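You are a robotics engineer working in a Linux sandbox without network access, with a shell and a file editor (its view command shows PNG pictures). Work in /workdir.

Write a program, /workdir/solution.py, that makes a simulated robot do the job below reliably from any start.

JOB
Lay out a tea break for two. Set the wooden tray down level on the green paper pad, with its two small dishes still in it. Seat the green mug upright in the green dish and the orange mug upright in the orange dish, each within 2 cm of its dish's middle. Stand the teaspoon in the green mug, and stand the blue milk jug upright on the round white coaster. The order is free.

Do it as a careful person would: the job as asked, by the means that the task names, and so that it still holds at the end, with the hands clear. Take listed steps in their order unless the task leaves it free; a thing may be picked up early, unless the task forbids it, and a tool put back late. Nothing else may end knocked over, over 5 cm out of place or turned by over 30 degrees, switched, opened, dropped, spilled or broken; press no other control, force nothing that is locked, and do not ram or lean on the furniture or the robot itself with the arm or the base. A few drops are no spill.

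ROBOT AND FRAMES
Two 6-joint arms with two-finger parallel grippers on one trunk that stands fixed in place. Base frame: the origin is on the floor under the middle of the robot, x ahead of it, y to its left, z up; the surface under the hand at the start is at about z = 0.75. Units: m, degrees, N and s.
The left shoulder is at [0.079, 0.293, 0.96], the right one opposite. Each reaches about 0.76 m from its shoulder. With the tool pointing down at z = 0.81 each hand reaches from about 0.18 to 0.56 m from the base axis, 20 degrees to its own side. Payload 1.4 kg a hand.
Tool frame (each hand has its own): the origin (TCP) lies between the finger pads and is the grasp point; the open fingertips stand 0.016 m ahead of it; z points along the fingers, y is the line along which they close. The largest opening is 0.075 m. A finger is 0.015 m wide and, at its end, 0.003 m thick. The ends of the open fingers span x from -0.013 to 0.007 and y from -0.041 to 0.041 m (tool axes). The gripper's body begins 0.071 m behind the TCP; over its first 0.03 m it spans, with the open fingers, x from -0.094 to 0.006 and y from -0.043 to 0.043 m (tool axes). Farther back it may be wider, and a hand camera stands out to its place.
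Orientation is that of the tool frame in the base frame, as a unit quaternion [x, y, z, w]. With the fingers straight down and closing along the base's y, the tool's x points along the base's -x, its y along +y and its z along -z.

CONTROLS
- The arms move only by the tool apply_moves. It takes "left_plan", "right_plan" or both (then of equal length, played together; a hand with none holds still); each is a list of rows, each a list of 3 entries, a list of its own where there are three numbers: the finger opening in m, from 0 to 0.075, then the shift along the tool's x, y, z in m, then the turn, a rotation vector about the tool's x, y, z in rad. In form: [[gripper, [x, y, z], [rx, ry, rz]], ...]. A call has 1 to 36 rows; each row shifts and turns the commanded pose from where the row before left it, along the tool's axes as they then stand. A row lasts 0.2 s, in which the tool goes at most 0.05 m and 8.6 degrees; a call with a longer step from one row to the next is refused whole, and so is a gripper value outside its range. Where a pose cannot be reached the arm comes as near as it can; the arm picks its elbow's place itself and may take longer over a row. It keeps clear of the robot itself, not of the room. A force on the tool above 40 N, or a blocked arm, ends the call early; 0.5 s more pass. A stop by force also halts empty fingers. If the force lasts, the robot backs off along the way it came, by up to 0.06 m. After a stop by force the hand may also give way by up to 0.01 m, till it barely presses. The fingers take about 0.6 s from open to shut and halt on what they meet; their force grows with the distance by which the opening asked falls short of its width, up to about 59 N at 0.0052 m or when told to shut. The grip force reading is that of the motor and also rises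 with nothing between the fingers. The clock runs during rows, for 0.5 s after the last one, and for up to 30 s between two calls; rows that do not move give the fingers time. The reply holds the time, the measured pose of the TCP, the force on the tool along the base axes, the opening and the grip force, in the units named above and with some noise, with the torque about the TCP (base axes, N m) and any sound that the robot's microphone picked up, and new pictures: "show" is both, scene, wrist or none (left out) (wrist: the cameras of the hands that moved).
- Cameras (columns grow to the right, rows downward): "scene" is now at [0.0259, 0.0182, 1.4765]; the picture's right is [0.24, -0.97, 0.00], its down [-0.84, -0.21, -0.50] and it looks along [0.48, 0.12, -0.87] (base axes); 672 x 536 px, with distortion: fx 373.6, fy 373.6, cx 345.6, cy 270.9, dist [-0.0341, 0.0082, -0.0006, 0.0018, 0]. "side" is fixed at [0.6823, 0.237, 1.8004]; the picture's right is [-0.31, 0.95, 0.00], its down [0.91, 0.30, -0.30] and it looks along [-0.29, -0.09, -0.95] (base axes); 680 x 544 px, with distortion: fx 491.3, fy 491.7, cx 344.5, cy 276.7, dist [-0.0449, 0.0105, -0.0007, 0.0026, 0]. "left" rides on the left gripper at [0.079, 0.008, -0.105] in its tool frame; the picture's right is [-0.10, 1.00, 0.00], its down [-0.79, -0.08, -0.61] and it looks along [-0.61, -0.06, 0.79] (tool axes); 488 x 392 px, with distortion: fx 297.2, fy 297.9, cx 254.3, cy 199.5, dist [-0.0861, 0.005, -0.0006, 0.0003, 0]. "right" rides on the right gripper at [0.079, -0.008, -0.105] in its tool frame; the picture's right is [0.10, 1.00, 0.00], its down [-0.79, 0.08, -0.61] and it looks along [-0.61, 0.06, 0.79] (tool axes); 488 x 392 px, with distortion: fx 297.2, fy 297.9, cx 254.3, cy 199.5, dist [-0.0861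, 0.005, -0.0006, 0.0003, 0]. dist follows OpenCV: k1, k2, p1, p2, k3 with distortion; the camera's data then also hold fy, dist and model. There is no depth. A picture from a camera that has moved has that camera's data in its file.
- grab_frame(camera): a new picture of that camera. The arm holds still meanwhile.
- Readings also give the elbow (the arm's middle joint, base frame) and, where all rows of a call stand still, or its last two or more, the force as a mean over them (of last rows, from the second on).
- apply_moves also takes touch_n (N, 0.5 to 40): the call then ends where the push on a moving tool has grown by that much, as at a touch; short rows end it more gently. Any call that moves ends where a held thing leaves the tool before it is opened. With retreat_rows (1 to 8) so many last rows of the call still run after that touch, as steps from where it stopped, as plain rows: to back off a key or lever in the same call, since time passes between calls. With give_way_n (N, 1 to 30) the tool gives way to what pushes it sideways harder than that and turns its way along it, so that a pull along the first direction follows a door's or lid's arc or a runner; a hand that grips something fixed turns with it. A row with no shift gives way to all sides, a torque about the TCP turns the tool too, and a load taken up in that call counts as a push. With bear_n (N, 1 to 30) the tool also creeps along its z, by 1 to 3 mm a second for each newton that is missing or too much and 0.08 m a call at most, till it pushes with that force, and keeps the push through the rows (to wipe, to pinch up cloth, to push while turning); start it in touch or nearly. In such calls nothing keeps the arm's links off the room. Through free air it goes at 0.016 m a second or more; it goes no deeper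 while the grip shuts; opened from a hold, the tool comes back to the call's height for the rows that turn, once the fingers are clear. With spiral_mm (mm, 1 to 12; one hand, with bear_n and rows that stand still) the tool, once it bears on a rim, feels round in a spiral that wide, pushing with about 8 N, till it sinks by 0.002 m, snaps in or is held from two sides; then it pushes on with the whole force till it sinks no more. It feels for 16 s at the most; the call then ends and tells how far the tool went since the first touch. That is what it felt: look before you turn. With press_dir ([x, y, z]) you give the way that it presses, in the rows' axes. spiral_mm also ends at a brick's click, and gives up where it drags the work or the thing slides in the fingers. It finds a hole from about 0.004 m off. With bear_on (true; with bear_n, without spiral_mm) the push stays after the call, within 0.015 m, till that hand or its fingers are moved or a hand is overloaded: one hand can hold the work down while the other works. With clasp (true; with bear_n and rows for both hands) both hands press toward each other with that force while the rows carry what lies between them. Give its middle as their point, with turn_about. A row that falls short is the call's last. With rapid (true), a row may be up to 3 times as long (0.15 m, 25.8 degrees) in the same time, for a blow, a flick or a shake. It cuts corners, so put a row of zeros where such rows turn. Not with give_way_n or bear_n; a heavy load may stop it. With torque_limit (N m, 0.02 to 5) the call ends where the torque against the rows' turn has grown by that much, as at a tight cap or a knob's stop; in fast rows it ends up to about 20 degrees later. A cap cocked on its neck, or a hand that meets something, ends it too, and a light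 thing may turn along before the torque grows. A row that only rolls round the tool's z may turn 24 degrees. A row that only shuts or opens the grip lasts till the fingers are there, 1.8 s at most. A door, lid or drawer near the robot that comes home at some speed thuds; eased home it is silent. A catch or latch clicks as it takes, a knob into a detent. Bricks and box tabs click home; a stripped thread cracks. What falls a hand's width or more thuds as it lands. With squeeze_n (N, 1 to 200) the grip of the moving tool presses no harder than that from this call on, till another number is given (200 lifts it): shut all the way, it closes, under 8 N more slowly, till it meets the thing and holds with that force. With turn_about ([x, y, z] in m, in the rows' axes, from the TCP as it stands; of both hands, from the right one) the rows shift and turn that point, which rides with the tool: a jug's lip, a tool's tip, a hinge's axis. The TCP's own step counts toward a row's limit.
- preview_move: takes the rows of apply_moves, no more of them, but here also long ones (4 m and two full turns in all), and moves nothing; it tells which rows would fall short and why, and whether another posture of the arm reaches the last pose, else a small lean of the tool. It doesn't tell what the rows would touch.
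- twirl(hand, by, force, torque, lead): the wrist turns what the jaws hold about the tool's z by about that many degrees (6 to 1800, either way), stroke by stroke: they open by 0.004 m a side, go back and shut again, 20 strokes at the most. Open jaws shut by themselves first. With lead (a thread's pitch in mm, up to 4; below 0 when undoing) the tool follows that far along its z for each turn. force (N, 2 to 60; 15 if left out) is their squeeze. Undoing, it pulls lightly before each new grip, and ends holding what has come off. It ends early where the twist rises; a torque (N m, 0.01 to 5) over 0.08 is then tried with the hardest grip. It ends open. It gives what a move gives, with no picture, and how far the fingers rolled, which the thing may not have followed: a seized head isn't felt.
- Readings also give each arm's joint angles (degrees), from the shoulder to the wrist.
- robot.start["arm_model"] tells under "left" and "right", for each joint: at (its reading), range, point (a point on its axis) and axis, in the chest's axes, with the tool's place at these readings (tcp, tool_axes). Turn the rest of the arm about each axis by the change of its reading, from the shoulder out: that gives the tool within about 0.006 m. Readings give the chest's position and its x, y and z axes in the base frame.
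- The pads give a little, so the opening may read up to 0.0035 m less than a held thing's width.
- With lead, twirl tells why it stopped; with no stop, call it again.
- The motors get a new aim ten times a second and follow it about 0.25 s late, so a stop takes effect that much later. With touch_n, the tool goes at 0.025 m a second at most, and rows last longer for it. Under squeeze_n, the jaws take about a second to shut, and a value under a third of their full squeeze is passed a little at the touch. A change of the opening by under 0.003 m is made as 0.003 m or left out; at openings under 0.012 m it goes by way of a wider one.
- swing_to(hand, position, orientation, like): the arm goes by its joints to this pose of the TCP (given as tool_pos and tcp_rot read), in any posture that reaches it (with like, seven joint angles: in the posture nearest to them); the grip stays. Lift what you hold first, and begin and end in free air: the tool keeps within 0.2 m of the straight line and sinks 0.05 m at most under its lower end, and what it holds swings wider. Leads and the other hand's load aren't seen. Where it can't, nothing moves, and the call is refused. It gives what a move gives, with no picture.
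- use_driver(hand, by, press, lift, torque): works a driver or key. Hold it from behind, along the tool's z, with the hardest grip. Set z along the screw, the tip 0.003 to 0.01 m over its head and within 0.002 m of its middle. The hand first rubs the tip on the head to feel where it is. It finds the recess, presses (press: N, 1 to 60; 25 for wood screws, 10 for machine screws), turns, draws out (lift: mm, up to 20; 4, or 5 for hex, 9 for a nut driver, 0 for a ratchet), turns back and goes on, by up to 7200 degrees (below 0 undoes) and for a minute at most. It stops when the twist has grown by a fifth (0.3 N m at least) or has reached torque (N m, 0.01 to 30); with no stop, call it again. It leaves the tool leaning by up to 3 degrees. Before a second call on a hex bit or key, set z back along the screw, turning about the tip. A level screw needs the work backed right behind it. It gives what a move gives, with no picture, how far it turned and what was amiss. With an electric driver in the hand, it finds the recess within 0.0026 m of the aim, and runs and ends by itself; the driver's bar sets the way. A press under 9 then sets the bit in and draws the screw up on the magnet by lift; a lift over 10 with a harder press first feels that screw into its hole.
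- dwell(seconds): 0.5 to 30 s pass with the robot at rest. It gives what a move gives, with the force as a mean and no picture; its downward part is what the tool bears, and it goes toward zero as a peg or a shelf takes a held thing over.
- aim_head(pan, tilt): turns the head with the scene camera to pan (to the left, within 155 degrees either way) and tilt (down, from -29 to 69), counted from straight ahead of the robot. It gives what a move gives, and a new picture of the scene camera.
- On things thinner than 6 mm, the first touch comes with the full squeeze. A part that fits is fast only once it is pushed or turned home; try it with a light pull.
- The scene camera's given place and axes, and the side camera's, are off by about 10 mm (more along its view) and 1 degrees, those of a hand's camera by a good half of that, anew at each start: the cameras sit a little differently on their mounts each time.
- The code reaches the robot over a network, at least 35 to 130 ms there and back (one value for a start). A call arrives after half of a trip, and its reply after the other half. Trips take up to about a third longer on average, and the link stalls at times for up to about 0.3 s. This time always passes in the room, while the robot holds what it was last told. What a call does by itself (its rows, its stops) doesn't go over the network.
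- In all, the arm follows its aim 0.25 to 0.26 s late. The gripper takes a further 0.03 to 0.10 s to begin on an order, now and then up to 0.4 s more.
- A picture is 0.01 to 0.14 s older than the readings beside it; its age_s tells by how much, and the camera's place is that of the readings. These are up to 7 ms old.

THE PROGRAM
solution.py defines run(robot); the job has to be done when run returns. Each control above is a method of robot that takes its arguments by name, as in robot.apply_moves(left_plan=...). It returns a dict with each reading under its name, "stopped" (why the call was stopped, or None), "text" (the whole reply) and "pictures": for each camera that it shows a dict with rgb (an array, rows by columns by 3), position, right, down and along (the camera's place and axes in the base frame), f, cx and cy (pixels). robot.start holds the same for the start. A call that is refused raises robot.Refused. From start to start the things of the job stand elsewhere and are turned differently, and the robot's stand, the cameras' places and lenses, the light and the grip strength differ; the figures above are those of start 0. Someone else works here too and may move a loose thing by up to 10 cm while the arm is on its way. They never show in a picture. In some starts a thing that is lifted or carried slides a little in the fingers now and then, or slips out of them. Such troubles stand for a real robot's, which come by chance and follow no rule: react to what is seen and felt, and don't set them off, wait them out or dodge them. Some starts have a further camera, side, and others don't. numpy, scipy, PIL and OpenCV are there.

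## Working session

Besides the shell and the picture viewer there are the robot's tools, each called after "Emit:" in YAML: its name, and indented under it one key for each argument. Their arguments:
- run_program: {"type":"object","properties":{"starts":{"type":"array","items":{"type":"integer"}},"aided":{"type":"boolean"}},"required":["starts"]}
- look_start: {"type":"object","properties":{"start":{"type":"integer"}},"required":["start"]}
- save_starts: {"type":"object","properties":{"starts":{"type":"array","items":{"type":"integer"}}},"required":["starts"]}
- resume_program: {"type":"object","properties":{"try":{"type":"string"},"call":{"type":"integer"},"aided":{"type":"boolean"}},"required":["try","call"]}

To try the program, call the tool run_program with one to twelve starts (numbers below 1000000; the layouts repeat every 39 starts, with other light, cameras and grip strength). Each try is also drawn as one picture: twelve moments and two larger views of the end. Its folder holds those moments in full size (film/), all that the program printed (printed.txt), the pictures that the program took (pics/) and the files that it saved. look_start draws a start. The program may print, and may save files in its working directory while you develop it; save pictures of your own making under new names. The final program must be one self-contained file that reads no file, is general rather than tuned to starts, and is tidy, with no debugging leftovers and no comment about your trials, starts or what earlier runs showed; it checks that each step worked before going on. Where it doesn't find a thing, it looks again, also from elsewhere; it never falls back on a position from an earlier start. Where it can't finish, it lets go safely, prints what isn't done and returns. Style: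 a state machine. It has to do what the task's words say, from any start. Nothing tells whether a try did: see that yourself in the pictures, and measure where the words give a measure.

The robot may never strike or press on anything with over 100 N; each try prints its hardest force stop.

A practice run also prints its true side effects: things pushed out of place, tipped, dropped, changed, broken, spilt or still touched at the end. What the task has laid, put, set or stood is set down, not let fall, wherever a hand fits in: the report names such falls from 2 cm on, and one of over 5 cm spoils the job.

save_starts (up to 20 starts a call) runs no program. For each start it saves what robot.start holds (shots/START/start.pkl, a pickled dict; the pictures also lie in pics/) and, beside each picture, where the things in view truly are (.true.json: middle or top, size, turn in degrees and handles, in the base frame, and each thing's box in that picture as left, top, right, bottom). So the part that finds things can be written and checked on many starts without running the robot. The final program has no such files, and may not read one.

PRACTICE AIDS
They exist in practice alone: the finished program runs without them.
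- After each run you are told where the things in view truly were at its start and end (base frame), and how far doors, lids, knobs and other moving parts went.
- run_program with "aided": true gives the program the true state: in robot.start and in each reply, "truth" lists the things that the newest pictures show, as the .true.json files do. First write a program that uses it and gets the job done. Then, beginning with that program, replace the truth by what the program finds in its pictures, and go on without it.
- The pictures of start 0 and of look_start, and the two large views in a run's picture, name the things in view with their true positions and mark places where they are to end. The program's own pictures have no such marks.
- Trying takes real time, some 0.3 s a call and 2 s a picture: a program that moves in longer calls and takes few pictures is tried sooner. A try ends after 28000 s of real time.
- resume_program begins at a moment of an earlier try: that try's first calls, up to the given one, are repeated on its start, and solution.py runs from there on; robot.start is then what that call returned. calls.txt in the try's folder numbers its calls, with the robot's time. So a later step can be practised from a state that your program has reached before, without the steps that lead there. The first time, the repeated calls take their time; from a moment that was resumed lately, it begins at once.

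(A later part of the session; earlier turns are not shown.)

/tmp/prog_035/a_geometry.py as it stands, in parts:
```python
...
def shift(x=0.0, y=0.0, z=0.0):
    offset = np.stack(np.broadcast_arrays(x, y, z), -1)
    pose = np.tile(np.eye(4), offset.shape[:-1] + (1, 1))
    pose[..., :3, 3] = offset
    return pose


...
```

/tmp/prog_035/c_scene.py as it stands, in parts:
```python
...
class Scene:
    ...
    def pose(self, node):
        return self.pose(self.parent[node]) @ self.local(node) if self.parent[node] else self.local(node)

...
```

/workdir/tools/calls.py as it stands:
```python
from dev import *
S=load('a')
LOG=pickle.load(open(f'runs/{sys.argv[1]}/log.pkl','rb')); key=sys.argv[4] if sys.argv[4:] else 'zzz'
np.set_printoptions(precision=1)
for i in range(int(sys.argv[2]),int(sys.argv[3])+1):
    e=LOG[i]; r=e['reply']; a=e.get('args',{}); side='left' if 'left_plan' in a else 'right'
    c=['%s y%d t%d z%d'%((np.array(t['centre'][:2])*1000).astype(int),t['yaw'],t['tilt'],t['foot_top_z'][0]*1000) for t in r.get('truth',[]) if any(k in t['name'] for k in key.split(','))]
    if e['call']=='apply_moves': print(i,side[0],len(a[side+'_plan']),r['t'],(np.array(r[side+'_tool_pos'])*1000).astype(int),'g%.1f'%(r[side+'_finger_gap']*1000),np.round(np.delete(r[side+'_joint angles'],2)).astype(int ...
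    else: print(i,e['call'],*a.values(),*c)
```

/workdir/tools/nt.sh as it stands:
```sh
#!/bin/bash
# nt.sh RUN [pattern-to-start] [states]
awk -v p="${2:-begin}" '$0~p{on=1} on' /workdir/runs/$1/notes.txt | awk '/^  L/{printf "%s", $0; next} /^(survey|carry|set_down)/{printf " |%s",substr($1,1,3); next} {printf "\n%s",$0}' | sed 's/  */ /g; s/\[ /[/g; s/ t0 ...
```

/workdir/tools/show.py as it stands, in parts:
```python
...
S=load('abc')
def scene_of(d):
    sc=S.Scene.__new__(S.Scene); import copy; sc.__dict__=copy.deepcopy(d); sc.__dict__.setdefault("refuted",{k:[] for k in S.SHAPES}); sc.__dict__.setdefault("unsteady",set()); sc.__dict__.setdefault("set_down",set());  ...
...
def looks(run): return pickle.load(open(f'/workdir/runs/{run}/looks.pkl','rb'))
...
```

Emit:
run_program:
  starts: [1053,1054,1055,1056,1057,1058,1059,1060,1061,1062,1063,1064]

```text
start 1053: the program ran to its end; ended at 327 s after 160 calls; force stops 0; side effects: none; picture: runs/035_start1053/film.png
truly, at the start (base frame, m): finished work tray middle [0.65, 0.05, 0.765], turned -90.0 degrees; paper pad middle [0.423, 0.06, 0.753], turned -90.0 degrees; mug middle [0.429, 0.388, 0.797], turned -90.0 degrees; clay trinket dish middle [0.635, 0.094, 0.764], turned -90.0 degrees; mug middle [0.356, -0.135, 0.797], turned -90.0 degrees; clay trinket dish middle [0.665, 0.006, 0.764], turned -90.0 degrees; teaspoon middle [0.53, -0.13, 0.757], turned -45.0 degrees; milk jug middle [0.587, 0.527, 0.8], turned 33.0 degrees; coaster blank middle [0.725, 0.304, 0.752], turned 23.0 degrees
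truly, at the end (base frame, m): finished work tray middle [0.43, 0.065, 0.772], turned -90.0 degrees; paper pad middle [0.423, 0.06, 0.753], turned -90.0 degrees; mug middle [0.4, 0.114, 0.827], turned 174.0 degrees; clay trinket dish middle [0.415, 0.108, 0.771], turned -90.0 degrees; mug middle [0.455, 0.011, 0.827], turned -40.0 degrees; clay trinket dish middle [0.442, 0.021, 0.771], turned -90.0 degrees; teaspoon middle [0.438, 0.107, 0.851], turned 173.0 degrees; milk jug middle [0.747, 0.309, 0.805], turned 24.0 degrees; coaster blank middle [0.725, 0.304, 0.752], turned 23.0 degrees
tries {'tray': 1, 'green mug': 1, 'orange mug': 1, 'jug': 1, 'spoon': 2} stops 0 t 327.4

start 1054: the program ran to its end; ended at 306 s after 152 calls; force stops 0; side effects: none; picture: runs/035_start1054/film.png
truly, at the start (base frame, m): finished work tray middle [0.65, 0.037, 0.765], turned -90.0 degrees; paper pad middle [0.423, 0.047, 0.753], turned -90.0 degrees; mug middle [0.444, 0.311, 0.797], turned -90.0 degrees; clay trinket dish middle [0.635, 0.081, 0.764], turned -90.0 degrees; mug middle [0.459, -0.18, 0.797], turned -90.0 degrees; clay trinket dish middle [0.665, -0.007, 0.764], turned -90.0 degrees; teaspoon middle [0.643, -0.321, 0.757], turned 30.0 degrees; milk jug middle [0.543, 0.481, 0.8], turned -115.0 degrees; coaster blank middle [0.751, 0.295, 0.752], turned -167.0 degrees
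truly, at the end (base frame, m): finished work tray middle [0.442, 0.039, 0.772], turned -91.0 degrees; paper pad middle [0.42, 0.047, 0.753], turned -89.0 degrees; mug middle [0.41, 0.085, 0.827], turned 171.0 degrees; clay trinket dish middle [0.424, 0.084, 0.771], turned -89.0 degrees; mug middle [0.45, -0.014, 0.827], turned -121.0 degrees; clay trinket dish middle [0.456, -0.003, 0.771], turned -88.0 degrees; teaspoon middle [0.434, 0.061, 0.851], turned 117.0 degrees; milk jug middle [0.738, 0.29, 0.805], turned -169.0 degrees; coaster blank middle [0.751, 0.295, 0.752], turned -167.0 degrees
tries {'tray': 1, 'green mug': 1, 'orange mug': 2, 'jug': 1, 'spoon': 1} stops 0 t 305.8

start 1055: the program ran to its end; ended at 242 s after 129 calls; force stops 0; side effects: none; picture: runs/035_start1055/film.png
truly, at the start (base frame, m): finished work tray middle [0.6, -0.036, 0.765], turned -90.0 degrees; paper pad middle [0.342, -0.007, 0.753], turned -96.0 degrees; mug middle [0.493, 0.213, 0.797], turned -90.0 degrees; clay trinket dish middle [0.585, 0.008, 0.764], turned -90.0 degrees; mug middle [0.377, -0.436, 0.797], turned -90.0 degrees; clay trinket dish middle [0.615, -0.08, 0.764], turned -90.0 degrees; teaspoon middle [0.562, -0.309, 0.757], turned 139.0 degrees; milk jug middle [0.473, 0.392, 0.8], turned -131.0 degrees; coaster blank middle [0.749, 0.213, 0.752], turned -178.0 degrees
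truly, at the end (base frame, m): finished work tray middle [0.343, -0.003, 0.772], turned -96.0 degrees; paper pad middle [0.342, -0.007, 0.753], turned -96.0 degrees; mug middle [0.321, 0.047, 0.827], turned 166.0 degrees; clay trinket dish middle [0.332, 0.042, 0.771], turned -96.0 degrees; mug middle [0.368, -0.055, 0.827], turned -35.0 degrees; clay trinket dish middle [0.353, -0.049, 0.771], turned -96.0 degrees; teaspoon middle [0.354, 0.051, 0.848], turned -150.0 degrees; milk jug middle [0.734, 0.218, 0.805], turned 163.0 degrees; coaster blank middle [0.749, 0.213, 0.752], turned -178.0 degrees
tries {'tray': 1, 'green mug': 1, 'orange mug': 1, 'jug': 1, 'spoon': 1} stops 0 t 242.0

start 1056: the program ran to its end; ended at 655 s after 285 calls; force stops 0; side effects: none; picture: runs/035_start1056/film.png
truly, at the start (base frame, m): finished work tray middle [0.711, 0.0, 0.765], turned -90.0 degrees; paper pad middle [0.448, -0.005, 0.753], turned 166.0 degrees; mug middle [0.495, 0.354, 0.797], turned -90.0 degrees; clay trinket dish middle [0.696, 0.044, 0.764], turned -90.0 degrees; mug middle [0.436, -0.403, 0.797], turned -90.0 degrees; clay trinket dish middle [0.726, -0.044, 0.764], turned -90.0 degrees; teaspoon middle [0.584, -0.265, 0.757], turned -13.0 degrees; milk jug middle [0.632, 0.373, 0.8], turned -142.0 degrees; coaster blank middle [0.827, 0.272, 0.752], turned -100.0 degrees
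truly, at the end (base frame, m): finished work tray middle [0.457, 0.002, 0.772], turned -104.0 degrees; paper pad middle [0.448, -0.005, 0.753], turned 166.0 degrees; mug middle [0.437, 0.051, 0.827], turned 170.0 degrees; clay trinket dish middle [0.454, 0.048, 0.771], turned -104.0 degrees; mug middle [0.474, -0.054, 0.827], turned -34.0 degrees; clay trinket dish middle [0.461, -0.045, 0.771], turned -104.0 degrees; teaspoon middle [0.469, 0.037, 0.848], turned 139.0 degrees; milk jug middle [0.805, 0.265, 0.805], turned -150.0 degrees; coaster blank middle [0.827, 0.272, 0.752], turned -100.0 degrees
Not done: the spoon is not in its place at the green mug (it did not come to rest there).
tries {'tray': 1, 'green mug': 1, 'orange mug': 1, 'jug': 1, 'spoon': 14} stops 0 t 654.5

start 1057: the program ran to its end; ended at 273 s after 146 calls; force stops 0; side effects: none; picture: runs/035_start1057/film.png
truly, at the start (base frame, m): finished work tray middle [0.6, -0.166, 0.765], turned -90.0 degrees; paper pad middle [0.351, -0.187, 0.753], turned 3.0 degrees; mug middle [0.426, 0.071, 0.797], turned -90.0 degrees; clay trinket dish middle [0.585, -0.122, 0.764], turned -90.0 degrees; mug middle [0.316, -0.523, 0.797], turned -90.0 degrees; clay trinket dish middle [0.615, -0.21, 0.764], turned -90.0 degrees; teaspoon middle [0.554, -0.324, 0.757], turned 4.0 degrees; milk jug middle [0.436, 0.26, 0.8], turned -118.0 degrees; coaster blank middle [0.715, 0.141, 0.752], turned -18.0 degrees
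truly, at the end (base frame, m): finished work tray middle [0.359, -0.19, 0.772], turned -87.0 degrees; paper pad middle [0.351, -0.187, 0.753], turned 3.0 degrees; mug middle [0.324, -0.148, 0.827], turned 177.0 degrees; clay trinket dish middle [0.341, -0.147, 0.771], turned -87.0 degrees; mug middle [0.393, -0.239, 0.827], turned -18.0 degrees; clay trinket dish middle [0.375, -0.234, 0.771], turned -87.0 degrees; teaspoon middle [0.362, -0.154, 0.85], turned 160.0 degrees; milk jug middle [0.698, 0.144, 0.805], turned 174.0 degrees; coaster blank middle [0.715, 0.141, 0.752], turned -18.0 degrees
tries {'tray': 1, 'green mug': 1, 'orange mug': 1, 'jug': 1, 'spoon': 1} stops 0 t 272.6

start 1058: the program ran to its end; ended at 392 s after 208 calls; force stops 0; side effects: none; picture: runs/035_start1058/film.png
truly, at the start (base frame, m): finished work tray middle [0.684, 0.0, 0.765], turned -90.0 degrees; paper pad middle [0.457, 0.01, 0.753], turned -90.0 degrees; mug middle [0.348, 0.198, 0.797], turned -90.0 degrees; clay trinket dish middle [0.669, 0.044, 0.764], turned -90.0 degrees; mug middle [0.52, -0.17, 0.797], turned -90.0 degrees; clay trinket dish middle [0.699, -0.044, 0.764], turned -90.0 degrees; teaspoon middle [0.666, -0.306, 0.757], turned 178.0 degrees; milk jug middle [0.471, 0.364, 0.8], turned 41.0 degrees; coaster blank middle [0.776, 0.414, 0.752], turned 2.0 degrees
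truly, at the end (base frame, m): finished work tray middle [0.469, 0.019, 0.772], turned -89.0 degrees; paper pad middle [0.456, 0.01, 0.753], turned -90.0 degrees; mug middle [0.464, 0.072, 0.827], turned 70.0 degrees; clay trinket dish middle [0.453, 0.062, 0.771], turned -89.0 degrees; mug middle [0.477, -0.034, 0.827], turned -137.0 degrees; clay trinket dish middle [0.485, -0.026, 0.771], turned -89.0 degrees; teaspoon middle [0.48, 0.053, 0.852], turned -177.0 degrees; milk jug middle [0.801, 0.412, 0.805], turned 0.0 degrees; coaster blank middle [0.776, 0.414, 0.752], turned 2.0 degrees
tries {'tray': 3, 'green mug': 1, 'orange mug': 1, 'jug': 1, 'spoon': 2} stops 0 t 392.3

start 1059: the program ran to its end; ended at 369 s after 192 calls; force stops 0; side effects: none; picture: runs/035_start1059/film.png
truly, at the start (base frame, m): finished work tray middle [0.65, 0.168, 0.765], turned -90.0 degrees; paper pad middle [0.391, 0.205, 0.753], turned 99.0 degrees; mug middle [0.385, 0.43, 0.797], turned -90.0 degrees; clay trinket dish middle [0.635, 0.212, 0.764], turned -90.0 degrees; mug middle [0.357, -0.102, 0.797], turned -90.0 degrees; clay trinket dish middle [0.665, 0.124, 0.764], turned -90.0 degrees; teaspoon middle [0.613, -0.16, 0.757], turned 156.0 degrees; milk jug middle [0.563, 0.556, 0.8], turned 82.0 degrees; coaster blank middle [0.759, 0.425, 0.752], turned -82.0 degrees
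truly, at the end (base frame, m): finished work tray middle [0.392, 0.203, 0.772], turned -81.0 degrees; paper pad middle [0.391, 0.205, 0.753], turned 99.0 degrees; mug middle [0.377, 0.257, 0.827], turned 74.0 degrees; clay trinket dish middle [0.372, 0.243, 0.771], turned -83.0 degrees; mug middle [0.426, 0.157, 0.827], turned -13.0 degrees; clay trinket dish middle [0.411, 0.16, 0.771], turned -84.0 degrees; teaspoon middle [0.39, 0.249, 0.85], turned -152.0 degrees; milk jug middle [0.778, 0.434, 0.805], turned 30.0 degrees; coaster blank middle [0.759, 0.425, 0.752], turned -82.0 degrees
tries {'tray': 2, 'green mug': 2, 'orange mug': 1, 'jug': 1, 'spoon': 2} stops 1 t 368.5

start 1060: the program ran to its end; ended at 378 s after 192 calls; force stops 0; side effects: none; picture: runs/035_start1060/film.png
truly, at the start (base frame, m): finished work tray middle [0.68, 0.0, 0.765], turned -90.0 degrees; paper pad middle [0.442, -0.001, 0.753], turned 176.0 degrees; mug middle [0.487, 0.342, 0.797], turned -90.0 degrees; clay trinket dish middle [0.665, 0.044, 0.764], turned -90.0 degrees; mug middle [0.488, -0.258, 0.797], turned -90.0 degrees; clay trinket dish middle [0.695, -0.044, 0.764], turned -90.0 degrees; teaspoon middle [0.644, -0.222, 0.757], turned -164.0 degrees; milk jug middle [0.616, 0.314, 0.8], turned 87.0 degrees; coaster blank middle [0.78, 0.267, 0.752], turned -24.0 degrees
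truly, at the end (base frame, m): finished work tray middle [0.443, 0.002, 0.772], turned -94.0 degrees; paper pad middle [0.442, -0.001, 0.753], turned 176.0 degrees; mug middle [0.415, 0.061, 0.827], turned 139.0 degrees; clay trinket dish middle [0.431, 0.047, 0.771], turned -94.0 degrees; mug middle [0.469, -0.049, 0.827], turned -30.0 degrees; clay trinket dish middle [0.455, -0.042, 0.771], turned -94.0 degrees; teaspoon middle [0.449, 0.055, 0.85], turned -164.0 degrees; milk jug middle [0.791, 0.276, 0.805], turned 17.0 degrees; coaster blank middle [0.78, 0.267, 0.752], turned -24.0 degrees
tries {'tray': 2, 'green mug': 2, 'orange mug': 1, 'jug': 1, 'spoon': 3} stops 0 t 378.3

start 1061: the program ran to its end; ended at 476 s after 237 calls; force stops 0; side effects: none; picture: runs/035_start1061/film.png
truly, at the start (base frame, m): finished work tray middle [0.6, 0.071, 0.765], turned -90.0 degrees; paper pad middle [0.353, 0.073, 0.753], turned 163.0 degrees; mug middle [0.457, 0.328, 0.797], turned -90.0 degrees; clay trinket dish middle [0.585, 0.115, 0.764], turned -90.0 degrees; mug middle [0.443, -0.318, 0.797], turned -90.0 degrees; clay trinket dish middle [0.615, 0.027, 0.764], turned -90.0 degrees; teaspoon middle [0.615, -0.263, 0.757], turned -117.0 degrees; milk jug middle [0.489, 0.532, 0.8], turned 67.0 degrees; coaster blank middle [0.7, 0.247, 0.752], turned 83.0 degrees
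truly, at the end (base frame, m): finished work tray middle [0.349, 0.074, 0.772], turned -107.0 degrees; paper pad middle [0.353, 0.073, 0.753], turned 163.0 degrees; mug middle [0.338, 0.133, 0.827], turned 143.0 degrees; clay trinket dish middle [0.351, 0.124, 0.771], turned -106.0 degrees; mug middle [0.36, 0.017, 0.827], turned -69.0 degrees; clay trinket dish middle [0.353, 0.028, 0.771], turned -106.0 degrees; teaspoon middle [0.369, 0.137, 0.851], turned -146.0 degrees; milk jug middle [0.718, 0.248, 0.805], turned 6.0 degrees; coaster blank middle [0.7, 0.247, 0.752], turned 83.0 degrees
tries {'tray': 2, 'green mug': 3, 'orange mug': 1, 'jug': 1, 'spoon': 4} stops 2 t 476.1

start 1062: the program ran to its end; ended at 288 s after 148 calls; force stops 0; side effects: none; picture: runs/035_start1062/film.png
truly, at the start (base frame, m): finished work tray middle [0.508, -0.412, 0.765], turned -135.0 degrees; paper pad middle [0.354, -0.244, 0.753], turned -135.0 degrees; mug middle [0.506, -0.008, 0.797], turned -135.0 degrees; clay trinket dish middle [0.528, -0.37, 0.764], turned -135.0 degrees; mug middle [0.233, -0.378, 0.797], turned -135.0 degrees; clay trinket dish middle [0.487, -0.453, 0.764], turned -135.0 degrees; teaspoon middle [0.254, -0.549, 0.757], turned 54.0 degrees; milk jug middle [0.641, -0.155, 0.8], turned -1.0 degrees; coaster blank middle [0.793, -0.353, 0.752], turned -160.0 degrees
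truly, at the end (base frame, m): finished work tray middle [0.356, -0.252, 0.772], turned -135.0 degrees; paper pad middle [0.354, -0.244, 0.753], turned -135.0 degrees; mug middle [0.364, -0.2, 0.827], turned 133.0 degrees; clay trinket dish middle [0.376, -0.21, 0.771], turned -135.0 degrees; mug middle [0.322, -0.29, 0.827], turned 169.0 degrees; clay trinket dish middle [0.335, -0.293, 0.771], turned -135.0 degrees; teaspoon middle [0.394, -0.226, 0.851], turned 145.0 degrees; milk jug middle [0.808, -0.344, 0.805], turned 25.0 degrees; coaster blank middle [0.793, -0.353, 0.752], turned -160.0 degrees
tries {'tray': 1, 'green mug': 1, 'orange mug': 1, 'jug': 2, 'spoon': 1} stops 1 t 287.8

start 1063: the program ran to its end; ended at 320 s after 169 calls; force stops 0; side effects: none; picture: runs/035_start1063/film.png
truly, at the start (base frame, m): finished work tray middle [0.72, -0.05, 0.765], turned -90.0 degrees; paper pad middle [0.399, -0.057, 0.753], turned 22.0 degrees; mug middle [0.495, 0.339, 0.797], turned -90.0 degrees; clay trinket dish middle [0.705, -0.006, 0.764], turned -90.0 degrees; mug middle [0.438, -0.331, 0.797], turned -90.0 degrees; clay trinket dish middle [0.735, -0.094, 0.764], turned -90.0 degrees; teaspoon middle [0.642, -0.398, 0.757], turned -48.0 degrees; milk jug middle [0.668, 0.386, 0.8], turned 57.0 degrees; coaster blank middle [0.626, 0.201, 0.752], turned 70.0 degrees
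truly, at the end (base frame, m): finished work tray middle [0.422, -0.05, 0.772], turned -66.0 degrees; paper pad middle [0.399, -0.057, 0.753], turned 22.0 degrees; mug middle [0.379, -0.006, 0.827], turned 128.0 degrees; clay trinket dish middle [0.391, -0.017, 0.771], turned -66.0 degrees; mug middle [0.471, -0.088, 0.827], turned -24.0 degrees; clay trinket dish middle [0.454, -0.085, 0.771], turned -65.0 degrees; teaspoon middle [0.41, -0.032, 0.851], turned 161.0 degrees; milk jug middle [0.644, 0.205, 0.805], turned 8.0 degrees; coaster blank middle [0.626, 0.201, 0.752], turned 70.0 degrees
tries {'tray': 1, 'green mug': 3, 'orange mug': 1, 'jug': 1, 'spoon': 1} stops 0 t 320.1

start 1064: the program ran to its end; ended at 513 s after 247 calls; force stops 0; side effects: none; picture: runs/035_start1064/film.png
truly, at the start (base frame, m): finished work tray middle [0.55, 0.292, 0.765], turned -90.0 degrees; paper pad middle [0.323, 0.302, 0.753], turned -90.0 degrees; mug middle [0.2, 0.562, 0.797], turned -90.0 degrees; clay trinket dish middle [0.535, 0.336, 0.764], turned -90.0 degrees; mug middle [0.262, 0.125, 0.797], turned -90.0 degrees; clay trinket dish middle [0.565, 0.248, 0.764], turned -90.0 degrees; teaspoon middle [0.619, 0.014, 0.757], turned -154.0 degrees; milk jug middle [0.462, 0.552, 0.8], turned 124.0 degrees; coaster blank middle [0.663, 0.456, 0.752], turned 5.0 degrees
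truly, at the end (base frame, m): finished work tray middle [0.325, 0.303, 0.772], turned -89.0 degrees; paper pad middle [0.323, 0.302, 0.753], turned -90.0 degrees; mug middle [0.295, 0.374, 0.827], turned 57.0 degrees; clay trinket dish middle [0.295, 0.352, 0.771], turned -103.0 degrees; mug middle [0.344, 0.246, 0.827], turned -77.0 degrees; clay trinket dish middle [0.34, 0.259, 0.771], turned -89.0 degrees; teaspoon middle [0.348, 0.359, 0.79], turned -119.0 degrees; milk jug middle [0.682, 0.467, 0.805], turned 36.0 degrees; coaster blank middle [0.663, 0.456, 0.752], turned 5.0 degrees
tries {'tray': 1, 'green mug': 6, 'orange mug': 1, 'jug': 1, 'spoon': 2} stops 0 t 512.6
```

```bash
cd /workdir; tools/nt.sh 035_start1064 "let_go" 70 330
```

```text
let_go c36 t76 tray l [243 303 789] gap5.5 off[1 0 1] L18le |sur L19sc 
approach c42 t90 green mug l [250 519 1019] gap25.4 cost0.1 tilt0 L20le L21le 
grasp c46 t97 green mug l [156 559 873] gap39.6 off[-2 3 -39 0 1 0] L22le 
lift c49 t103 green mug l [160 561 833] gap7.9 off[0 0 0 0 0 0] L23le 
bring_near c51 t105 green mug l [160 560 866] gap7.9 L24le |car L25sc L26le L27le |set L28le 
let_go c62 t129 green mug l [341 364 862] gap7.9 off[1 0 0] L29le |sur L30sc 
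approach c68 t142 orange mug l [250 520 1019] gap28.1 cost0.2 tilt0 L31le L32le 
grasp c72 t152 orange mug l [300 142 872] gap40.1 off[-1 0 -38 0 0 0] L33le 
lift c75 t158 orange mug l [299 144 833] gap8.4 off[0 0 0 0 0 0] L34le 
bring_near c77 t161 orange mug l [299 144 865] gap8.2 L35le |car L36sc L37le L38le |set L39le 
let_go c87 t176 orange mug l [374 273 863] gap8.2 off[1 -1 0] L40le |sur L41sc 
approach c93 t189 jug l [250 520 1019] gap28.3 cost0.3 tilt50 L42le L43le 
grasp c97 t197 jug l [472 517 857] gap74.9 off[-1 0 -37 0 0 0] L44le 
lift c100 t203 jug l [464 544 834] gap60.7 off[0 0 0 0 0 0] L45le |car L46sc L47le L48le |set L49le L50le 
let_go c112 t219 jug l [660 468 838] gap60.7 off[2 -1 0] L51le |sur L52sc 
approach c118 t231 spoon* l [252 520 1022] gap74.9 cost3.3 tilt40 L53le L54le 
grasp c122 t240 spoon* l [606 28 799] gap33.6 off[-4 -3 -39 0 0 0] L55le L56le 
lift c128 t250 spoon* l [638 28 767] gap1.9 off[0 -3 0 -10 -1 -11] L57le |car L58sc L59le |set L60le L61le 
let_go c139 t270 spoon* l [471 -46 769] gap1.9 off[2 0 1] L62le |sur L63sc 
approach c145 t283 spoon r [250 -523 1020] gap74.9 cost0.6 tilt0 L64ri L65ri 
grasp c149 t292 spoon r [483 -73 810] gap33.6 off[1 2 -43 0 0 0] L66ri L67ri L68ri 
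lift c157 t304 spoon r [485 -71 774] gap8.4 off[-1 0 0 0 5 0] L69ri 
bring_near c159 t308 spoon r [485 -72 810] gap8.4 L70ri |car L71sc L72ri L73ri |set L74ri L75ri L76ri 
let_go c173 t333 spoon r [309 338 931] gap8.2 off[4 6 18] L77ri MISSING ['spoon'] |sur L78sc 
search c179 t348 L79si L80le L81sc L82ri L83sc MISSING []
approach c188 t369 green mug l [252 522 1018] gap22.1 cost11.8 tilt61 L84le L85le 
back_off c192 t377 green mug l [281 412 895] gap40.1 off[-5 2 -37 1 0 0] |sur L86sc 
approach c197 t389 green mug l [250 519 1017] gap40.1 cost12.2 tilt61 L87le L88le 
back_off c201 t398 green mug l [279 412 895] gap40.1 off[-5 1 -38 1 1 1] |sur L89sc 
approach c206 t409 green mug l [251 518 1016] gap40.1 cost13.2 tilt61 L90le L91le 
back_off c210 t418 green mug l [277 412 895] gap40.1 off[-5 1 -37 1 0 1] |sur L92sc 
approach c215 t430 green mug* r [253 -521 1020] gap28.3 cost12.0 tilt69 L93ri MISSING ['green mug']
back_off c217 t438 green mug* r [240 291 932] gap40.3 off[-30 -5 -88 0 0 -1] |sur L94sc MISSING ['spoon']
search c222 t451 L95si L96le L97sc L98ri L99sc MISSING []
approach c231 t472 green mug r [251 -521 1018] gap40.3 cost12.1 tilt70 L100ri MISSING ['green mug']
back_off c233 t478 green mug r [306 283 931] gap40.3 off[-29 1 -86 0 0 0] |sur L101sc MISSING ['spoon']
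search c238 t492 L102si L103le L104sc L105ri L106sc MISSING []
finish c247 t512 
```

View /workdir/runs/035_start1064/film.png

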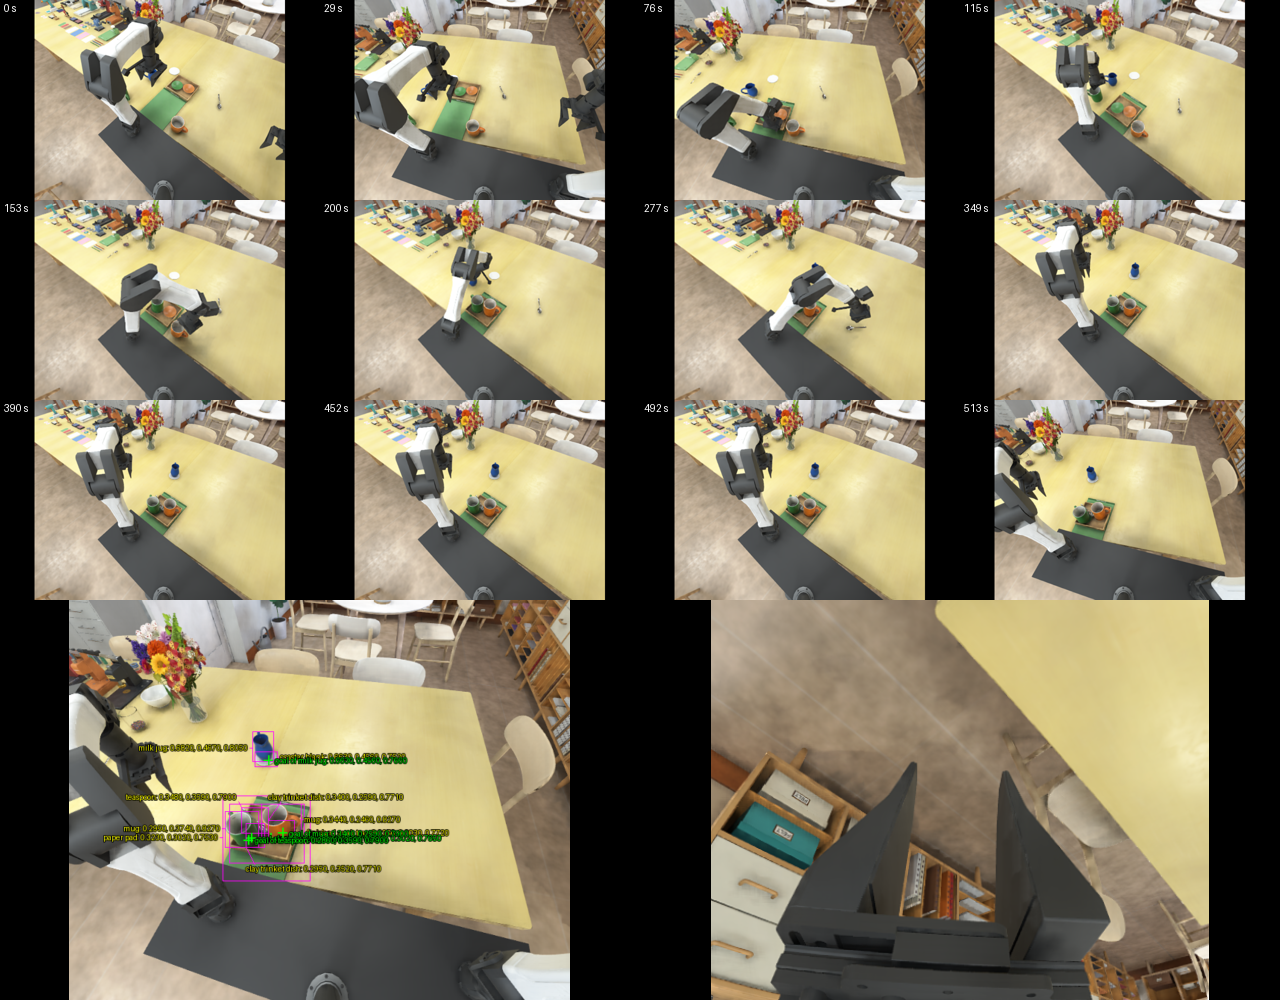

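```bash
cd /workdir && export OMP_NUM_THREADS=1 && python3 tools/show.py 035_start1064 69 70 71 72 73 74 75 76 77 78 83 84; python3 tools/calls.py 035_start1064 156 178 | cut -c1-220
```

```text
156 r 8 301.5 [483 -75 764] g33.4 [23 62 60 57 89 67] F [ 0  0 11]
157 r 8 304.9 [487 -73 764] g8.4 [23 62 60 57 89 67] F [ 4  2 12]
158 r 13 308.1 [487 -73 801] g8.4 [23 60 55 64 89 67] F [ 3  1 -1]
159 grab_frame right
160 r 31 316.0 [526 296 906] g8.4 [ 50  76  40 -22  81  -2] F [-6 -8  1]
161 grab_frame right
162 r 21 321.1 [ 314  334 1016] g8.4 [ 71  45  74 -24 102   0] F [3 4 0]
163 grab_frame scene
164 grab_frame right
165 r 4 323.0 [ 309  337 1018] g8.4 [ 72  45  73 -24 102   0] F [ 0 -3 -1]
166 grab_frame right
167 r 15 326.9 [304 338 926] g8.2 [ 72  54  80 -40 102   0] F [ 0 -3  2]
168 grab_frame right
169 r 4 328.6 [305 337 926] g8.2 [ 72  54  80 -40 103   1] F [ 0 -2  1]
170 grab_frame right
171 r 4 330.3 [305 339 925] g8.2 [ 72  54  80 -41 104   2] F [0 0 3]
172 grab_frame right
173 r 9 333.0 [305 339 923] g8.2 [ 72  55  81 -44 104   2] F [-1  1  4]
174 r 9 335.4 [308 338 925] g8.2 [ 72  55  81 -44 104   1] F [ 0  1 -1]
175 r 3 336.8 [307 339 925] g28.3 [ 72  55  81 -44 104   1] F [ 0  0 -1]
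176 r 13 340.0 [272 278 946] g28.3 [ 74  40 104 -51 105   1] F [ 2  5 -2]
177 grab_frame right
178 r 33 347.6 [ 254 -524 1015] g28.3 [-48   6  89  75  91  -4] F [ 1  0 -2]
```

View /workdir/out/m1.png

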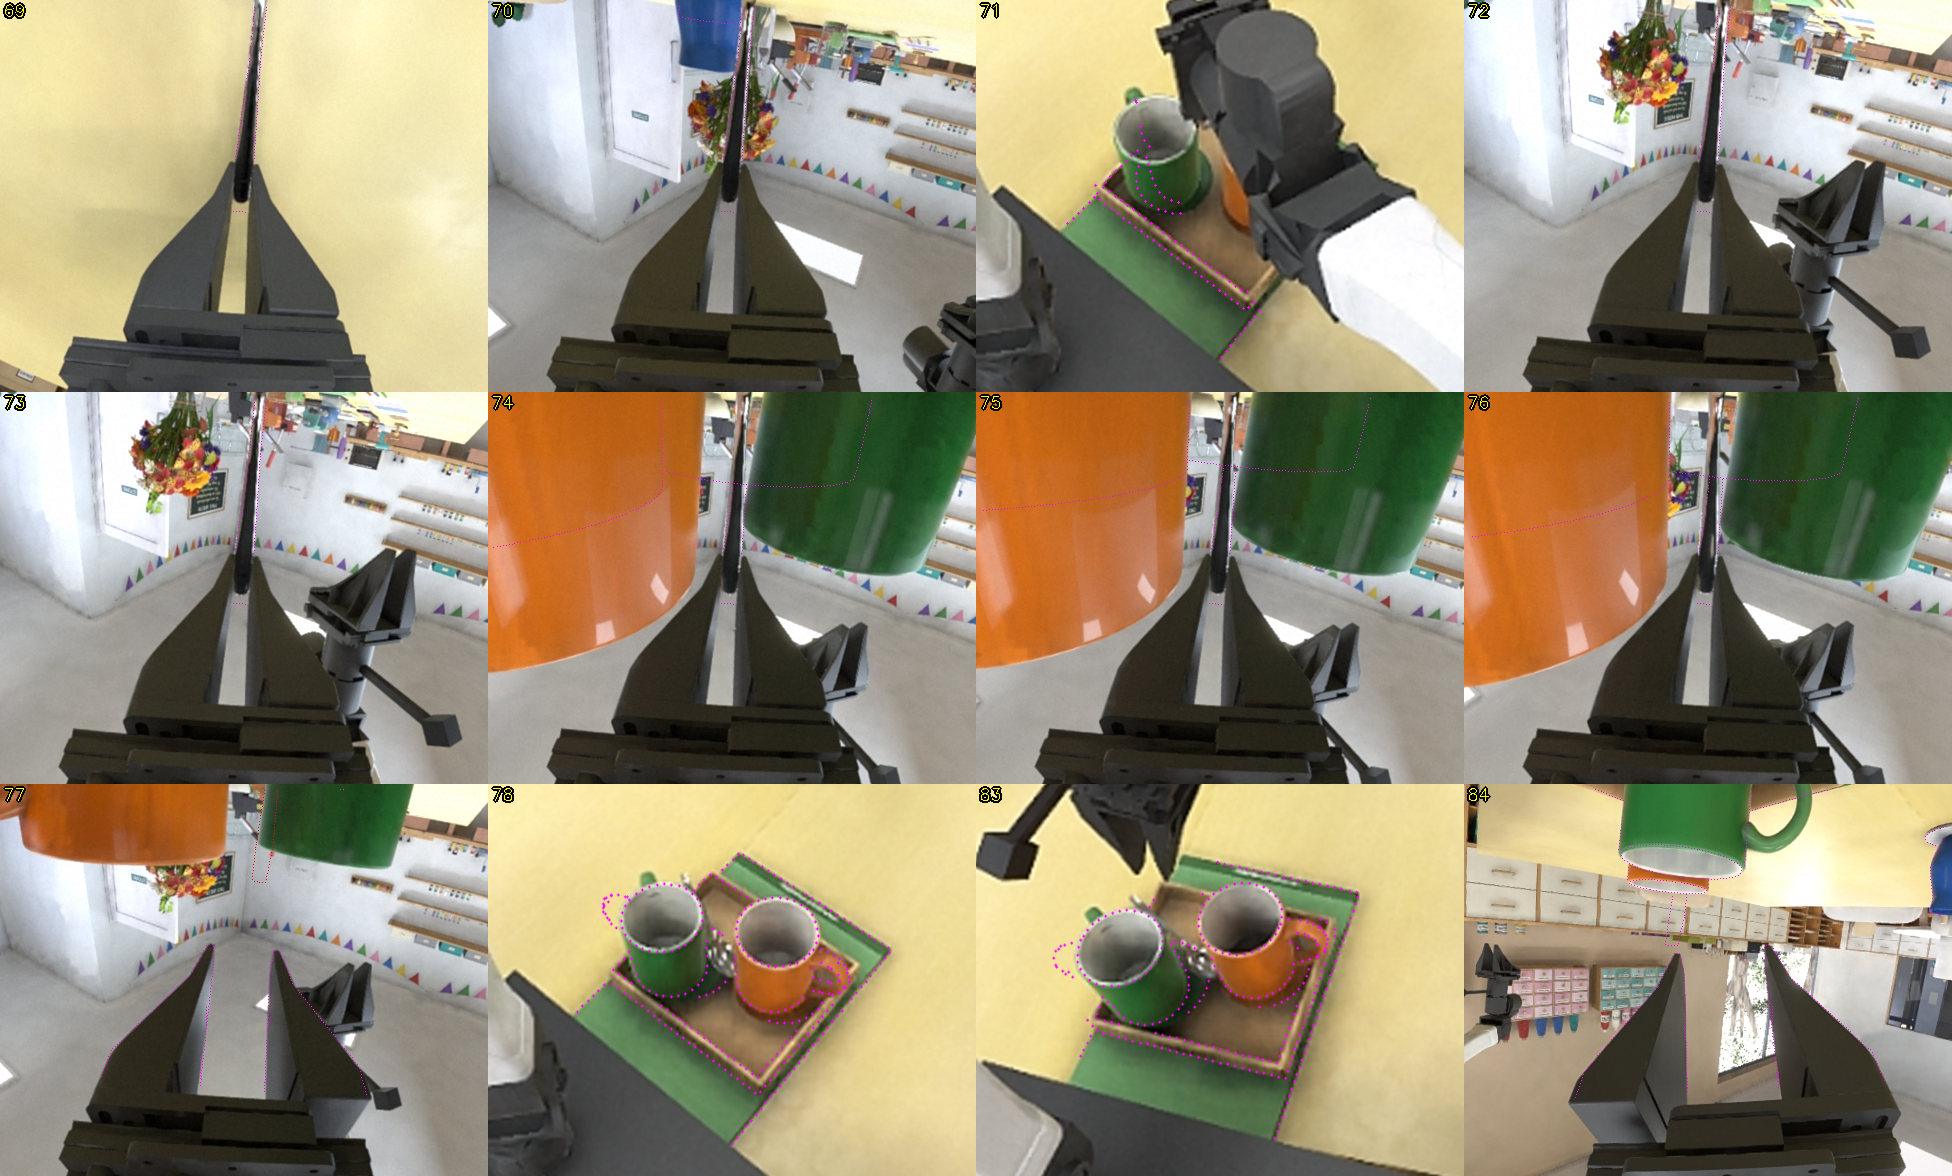

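```bash
cd /workdir && export OMP_NUM_THREADS=1 && cat > /tmp/sp.py <<'P'
import sys; sys.path.insert(0,'tools')
from show import *
import glob
for run in sorted(sum([glob.glob('runs/%s_*'%r) for r in sys.argv[1:]],[])):
    LK=looks(run[5:]); out=[]; first=None
    for i,L in enumerate(LK):
        cam=L['camera']
        if cam not in S.SIDES: continue
        b=scene_of(L['before'])
        if b.parent.get('spoon')!=cam or 'green mug' not in b.base: 
            if first is not None: break
            continue
        P=b.pose('spoon')
        if abs(P[2,0])<0.8 or np.hypot(*(b.pose(cam)-b.pose('green mug'))[:2,3])>0.07: continue
        a=scene_of(L['after'])
        if first is None: first=b; T=b.pose(cam); head='%s %s up%+.1f pitch%3d used%d'%(run[5:],cam[0],T[2,0],np.degrees(np.arcsin(T[2,2])),sum(1 for M in LK[:i] if M['camera']==cam))
        # hand relative to mug, with the first estimate vs this one, at the same reading
        f=scene_of(L['before']); f.mean=first.mean.copy(); 
        rel=lambda s:(s.pose('spoon')@S.shift(.022))[:3,3]-s.pose('green mug')[:3,3]
        out.append(np.round((rel(a)-rel(f))*1000).astype(int))
    if first is not None: print(head,*out[:1],*out[-1:])
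P
python3 /tmp/sp.py 022 026 027 035
```

```text
022_start1014 r up-1.0 pitch -3 used13 [0 0 0] [ 1 -3  0]
022_start1019 r up-1.0 pitch-15 used40 [-1 -2 -1] [ 2 -5  1]
022_start1020 r up-1.0 pitch -5 used14 [0 0 0] [ 14 -13  -9]
022_start1021 r up-1.0 pitch-15 used32 [-1 -1  0] [-1 -4  1]
022_start1023 r up-1.0 pitch-14 used43 [0 0 0] [-1 -2  1]
022_start1024 r up+0.9 pitch-25 used30 [ 0 -3 -4] [ 0 -3 -4]
022_start1025 r up-1.0 pitch -4 used12 [0 0 0] [ 4  0 -9]
022_start1026 r up+0.8 pitch-35 used52 [1 1 1] [1 1 1]
022_start1027 r up-1.0 pitch -4 used63 [0 0 0] [ 2 -2 -8]
022_start1028 r up+0.8 pitch-35 used42 [-4  5 -1] [-7  5 -3]
022_start1029 r up-1.0 pitch -5 used20 [0 0 0] [-1 -8  1]
022_start1031 r up-1.0 pitch -5 used33 [0 0 0] [-4 -3  2]
026_start1015 r up+0.8 pitch-35 used20 [-6 -1 -2] [-6 -2 -3]
026_start1016 r up-1.0 pitch-15 used52 [0 0 0] [ 0 -3  1]
026_start1017 r up+0.8 pitch-32 used32 [-1  1  0] [-2  1 -1]
026_start1018 r up+0.8 pitch-34 used45 [ 1 -1 -1] [ 1  1 -1]
026_start1022 r up-1.0 pitch-15 used23 [0 0 0] [-3 -2 -3]
026_start1030 l up-1.0 pitch -5 used47 [0 0 0] [1 4 2]
026_start1032 r up+0.8 pitch-35 used25 [ 2 -1  1] [ 3 -2  2]
026_start1033 r up-1.0 pitch-14 used34 [0 0 0] [ 1 -2  1]
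026_start1034 l up+0.7 pitch-46 used25 [-1  1 -1] [-1  2 -1]
026_start1035 r up-1.0 pitch -4 used59 [0 0 0] [-5  3  5]
026_start1044 r up+0.8 pitch-32 used43 [ 0  2 -1] [ 0 -1 -1]
026_start1051 r up+0.8 pitch-35 used23 [3 1 0] [3 0 0]
027_start1036 r up-1.0 pitch -3 used14 [0 0 0] [-6 -6  4]
027_start1037 r up-1.0 pitch -5 used34 [0 0 0] [-1 -3  1]
027_start1038 r up+0.8 pitch-35 used32 [4 2 1] [5 1 1]
027_start1039 r up+0.8 pitch-34 used23 [ 0 -2 -1] [ 0 -1 -1]
027_start1040 r up+0.9 pitch-25 used27 [ 0 -1 -2] [-7 -9 -4]
027_start1041 r up-1.0 pitch-15 used36 [0 0 0] [-1  5  1]
027_start1042 r up-1.0 pitch-14 used23 [0 0 0] [ 3 -1  4]
027_start1043 r up+0.8 pitch-35 used24 [4 4 1] [ 4  3 -1]
027_start1045 r up-1.0 pitch-13 used22 [0 0 0] [-2  1  3]
027_start1046 r up-0.8 pitch-34 used23 [ 0 -1  0] [ 1  0 -3]
027_start1047 r up-1.0 pitch -5 used42 [0 0 0] [-1 -1  2]
027_start1048 r up-0.9 pitch-23 used42 [0 0 0] [ 1 -1 -1]
035_start1053 r up+0.8 pitch-35 used15 [-1 -1 -3] [-1 -1 -5]
035_start1054 r up+0.8 pitch-34 used16 [-1  1 -2] [-3 -1 -4]
035_start1055 r up-1.0 pitch -3 used22 [0 0 0] [ 0 -4  0]
035_start1056 r up+0.8 pitch-32 used24 [-1  2 -2] [-8 -5 -2]
035_start1057 r up+0.8 pitch-35 used35 [ 0  0 -1] [ 0  1 -2]
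035_start1058 r up-1.0 pitch -5 used47 [0 0 0] [ 0 -3 -2]
035_start1059 r up-1.0 pitch -5 used15 [0 0 0] [14 -5 -9]
035_start1060 r up-1.0 pitch-15 used34 [0 0 0] [-1 -1  2]
035_start1061 l up+0.8 pitch-34 used35 [-2 -2  0] [-2 -3 -1]
035_start1062 r up-0.9 pitch-25 used45 [0 0 0] [-1 -1  1]
035_start1063 r up+0.8 pitch-35 used22 [-2 -1 -1] [-2 -1 -1]
035_start1064 r up-1.0 pitch -5 used8 [0 0 0] [ 6 -3  1]
```

```bash
cd /workdir && export OMP_NUM_THREADS=1 && tools/nt.sh 035_start1056 "approach.*spoon" 22 260; cat tools/zoom.py
```

```text
approach c110 t231 spoon r [249 -523 1021] gap26.7 cost1.1 tilt19 L45ri L46ri L47ri 
grasp c116 t240 spoon r [539 -238 807] gap33.8 off[-2 1 -40 0 0 0] L48ri 
lift c120 t249 spoon r [554 -242 767] gap8.0 off[1 0 0 0 -5 0] L49ri 
bring_near c122 t252 spoon r [551 -242 804] gap8.0 L50ri |car L51sc L52ri L53ri |set L54ri L55ri 
let_go c136 t284 spoon r [464 50 919] gap8.0 off[1 -2 -1] L56ri MISSING ['spoon'] |sur L57sc 
search c142 t300 L58si L59le MISSING []
approach c146 t309 spoon* r [248 -521 1021] gap28.0 cost4.8 tilt40 L60ri MISSING ['spoon']
back_off c148 t315 spoon* r [630 -165 852] gap34.0 off[-16 0 -98 0 1 0] |sur L61sc 
search c153 t327 L62si L63le MISSING []
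approach c157 t337 spoon* r [249 -521 1018] gap34.0 cost5.8 tilt40 L64ri MISSING ['spoon']
back_off c159 t342 spoon* r [631 -163 854] gap34.0 off[-18 2 -99 0 0 0] |sur L65sc 
search c164 t354 L66si L67le MISSING []
approach c168 t364 spoon* r [248 -521 1019] gap34.0 cost6.6 tilt40 L68ri MISSING ['spoon']
back_off c170 t369 spoon* r [622 -154 854] gap34.0 off[-20 3 -98 0 0 0] |sur L69sc 
search c175 t381 L70si L71le MISSING []
approach c179 t391 spoon* r [248 -521 1020] gap34.0 cost7.3 tilt40 L72ri MISSING ['spoon']
back_off c181 t396 spoon* r [629 -166 855] gap34.0 off[-15 0 -102 0 1 0] |sur L73sc 
search c186 t408 L74si L75le MISSING []
approach c190 t418 spoon* r [248 -521 1020] gap34.0 cost7.2 tilt32 L76ri MISSING ['spoon']
back_off c192 t423 spoon* r [602 -137 861] gap34.0 off[-11 4 -102 0 0 0] |sur L77sc 
search c197 t435 L78si L79le MISSING []
approach c201 t444 spoon* r [248 -521 1021] gap34.0 cost7.9 tilt40 L80ri MISSING ['spoon']

from show import *
# zoom.py name RUN look... : crops round a thing
name=sys.argv[1]; ims=[];lab=[]; redo='-r' in sys.argv
for a in sys.argv[2:]:
    if a[0]=='-': continue
    if '_' in a: LK=looks(a); run=a; continue
    L=LK[int(a)]; p=pic_of(L); sc=scene_of(L['before' if redo else 'after']); cam=L['camera']
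    if redo: sc.observe(p,cam,L['wanted'])
    P=(sc.seen_from(cam,sc.pose(name))@S.shift(z=.05))[:3,3]; V=S.View(p); c=V.pixels(P); k=260/(V.focal[0]*.2/P[2])
    im=cv2.getRectSubPix(draw(S,sc,p,cam,k),(260,260),tuple(c*k)); ims.append(im); lab.append('%s:%s%s t%d'%(run.split('start')[1],a,cam[0],S.tilt_of(sc.pose(name))))
mont(ims,'out/m1.png',min(7,len(ims)),1,lab)
```

```bash
cd /workdir && export OMP_NUM_THREADS=1 && python3 tools/show.py -n 035_start1056 44 55 56 57 58 59 60 61; cp out/m1.png out/m2.png;  python3 tools/show.py 035_start1056 58 59 60 63
```

```text
(no output)
```

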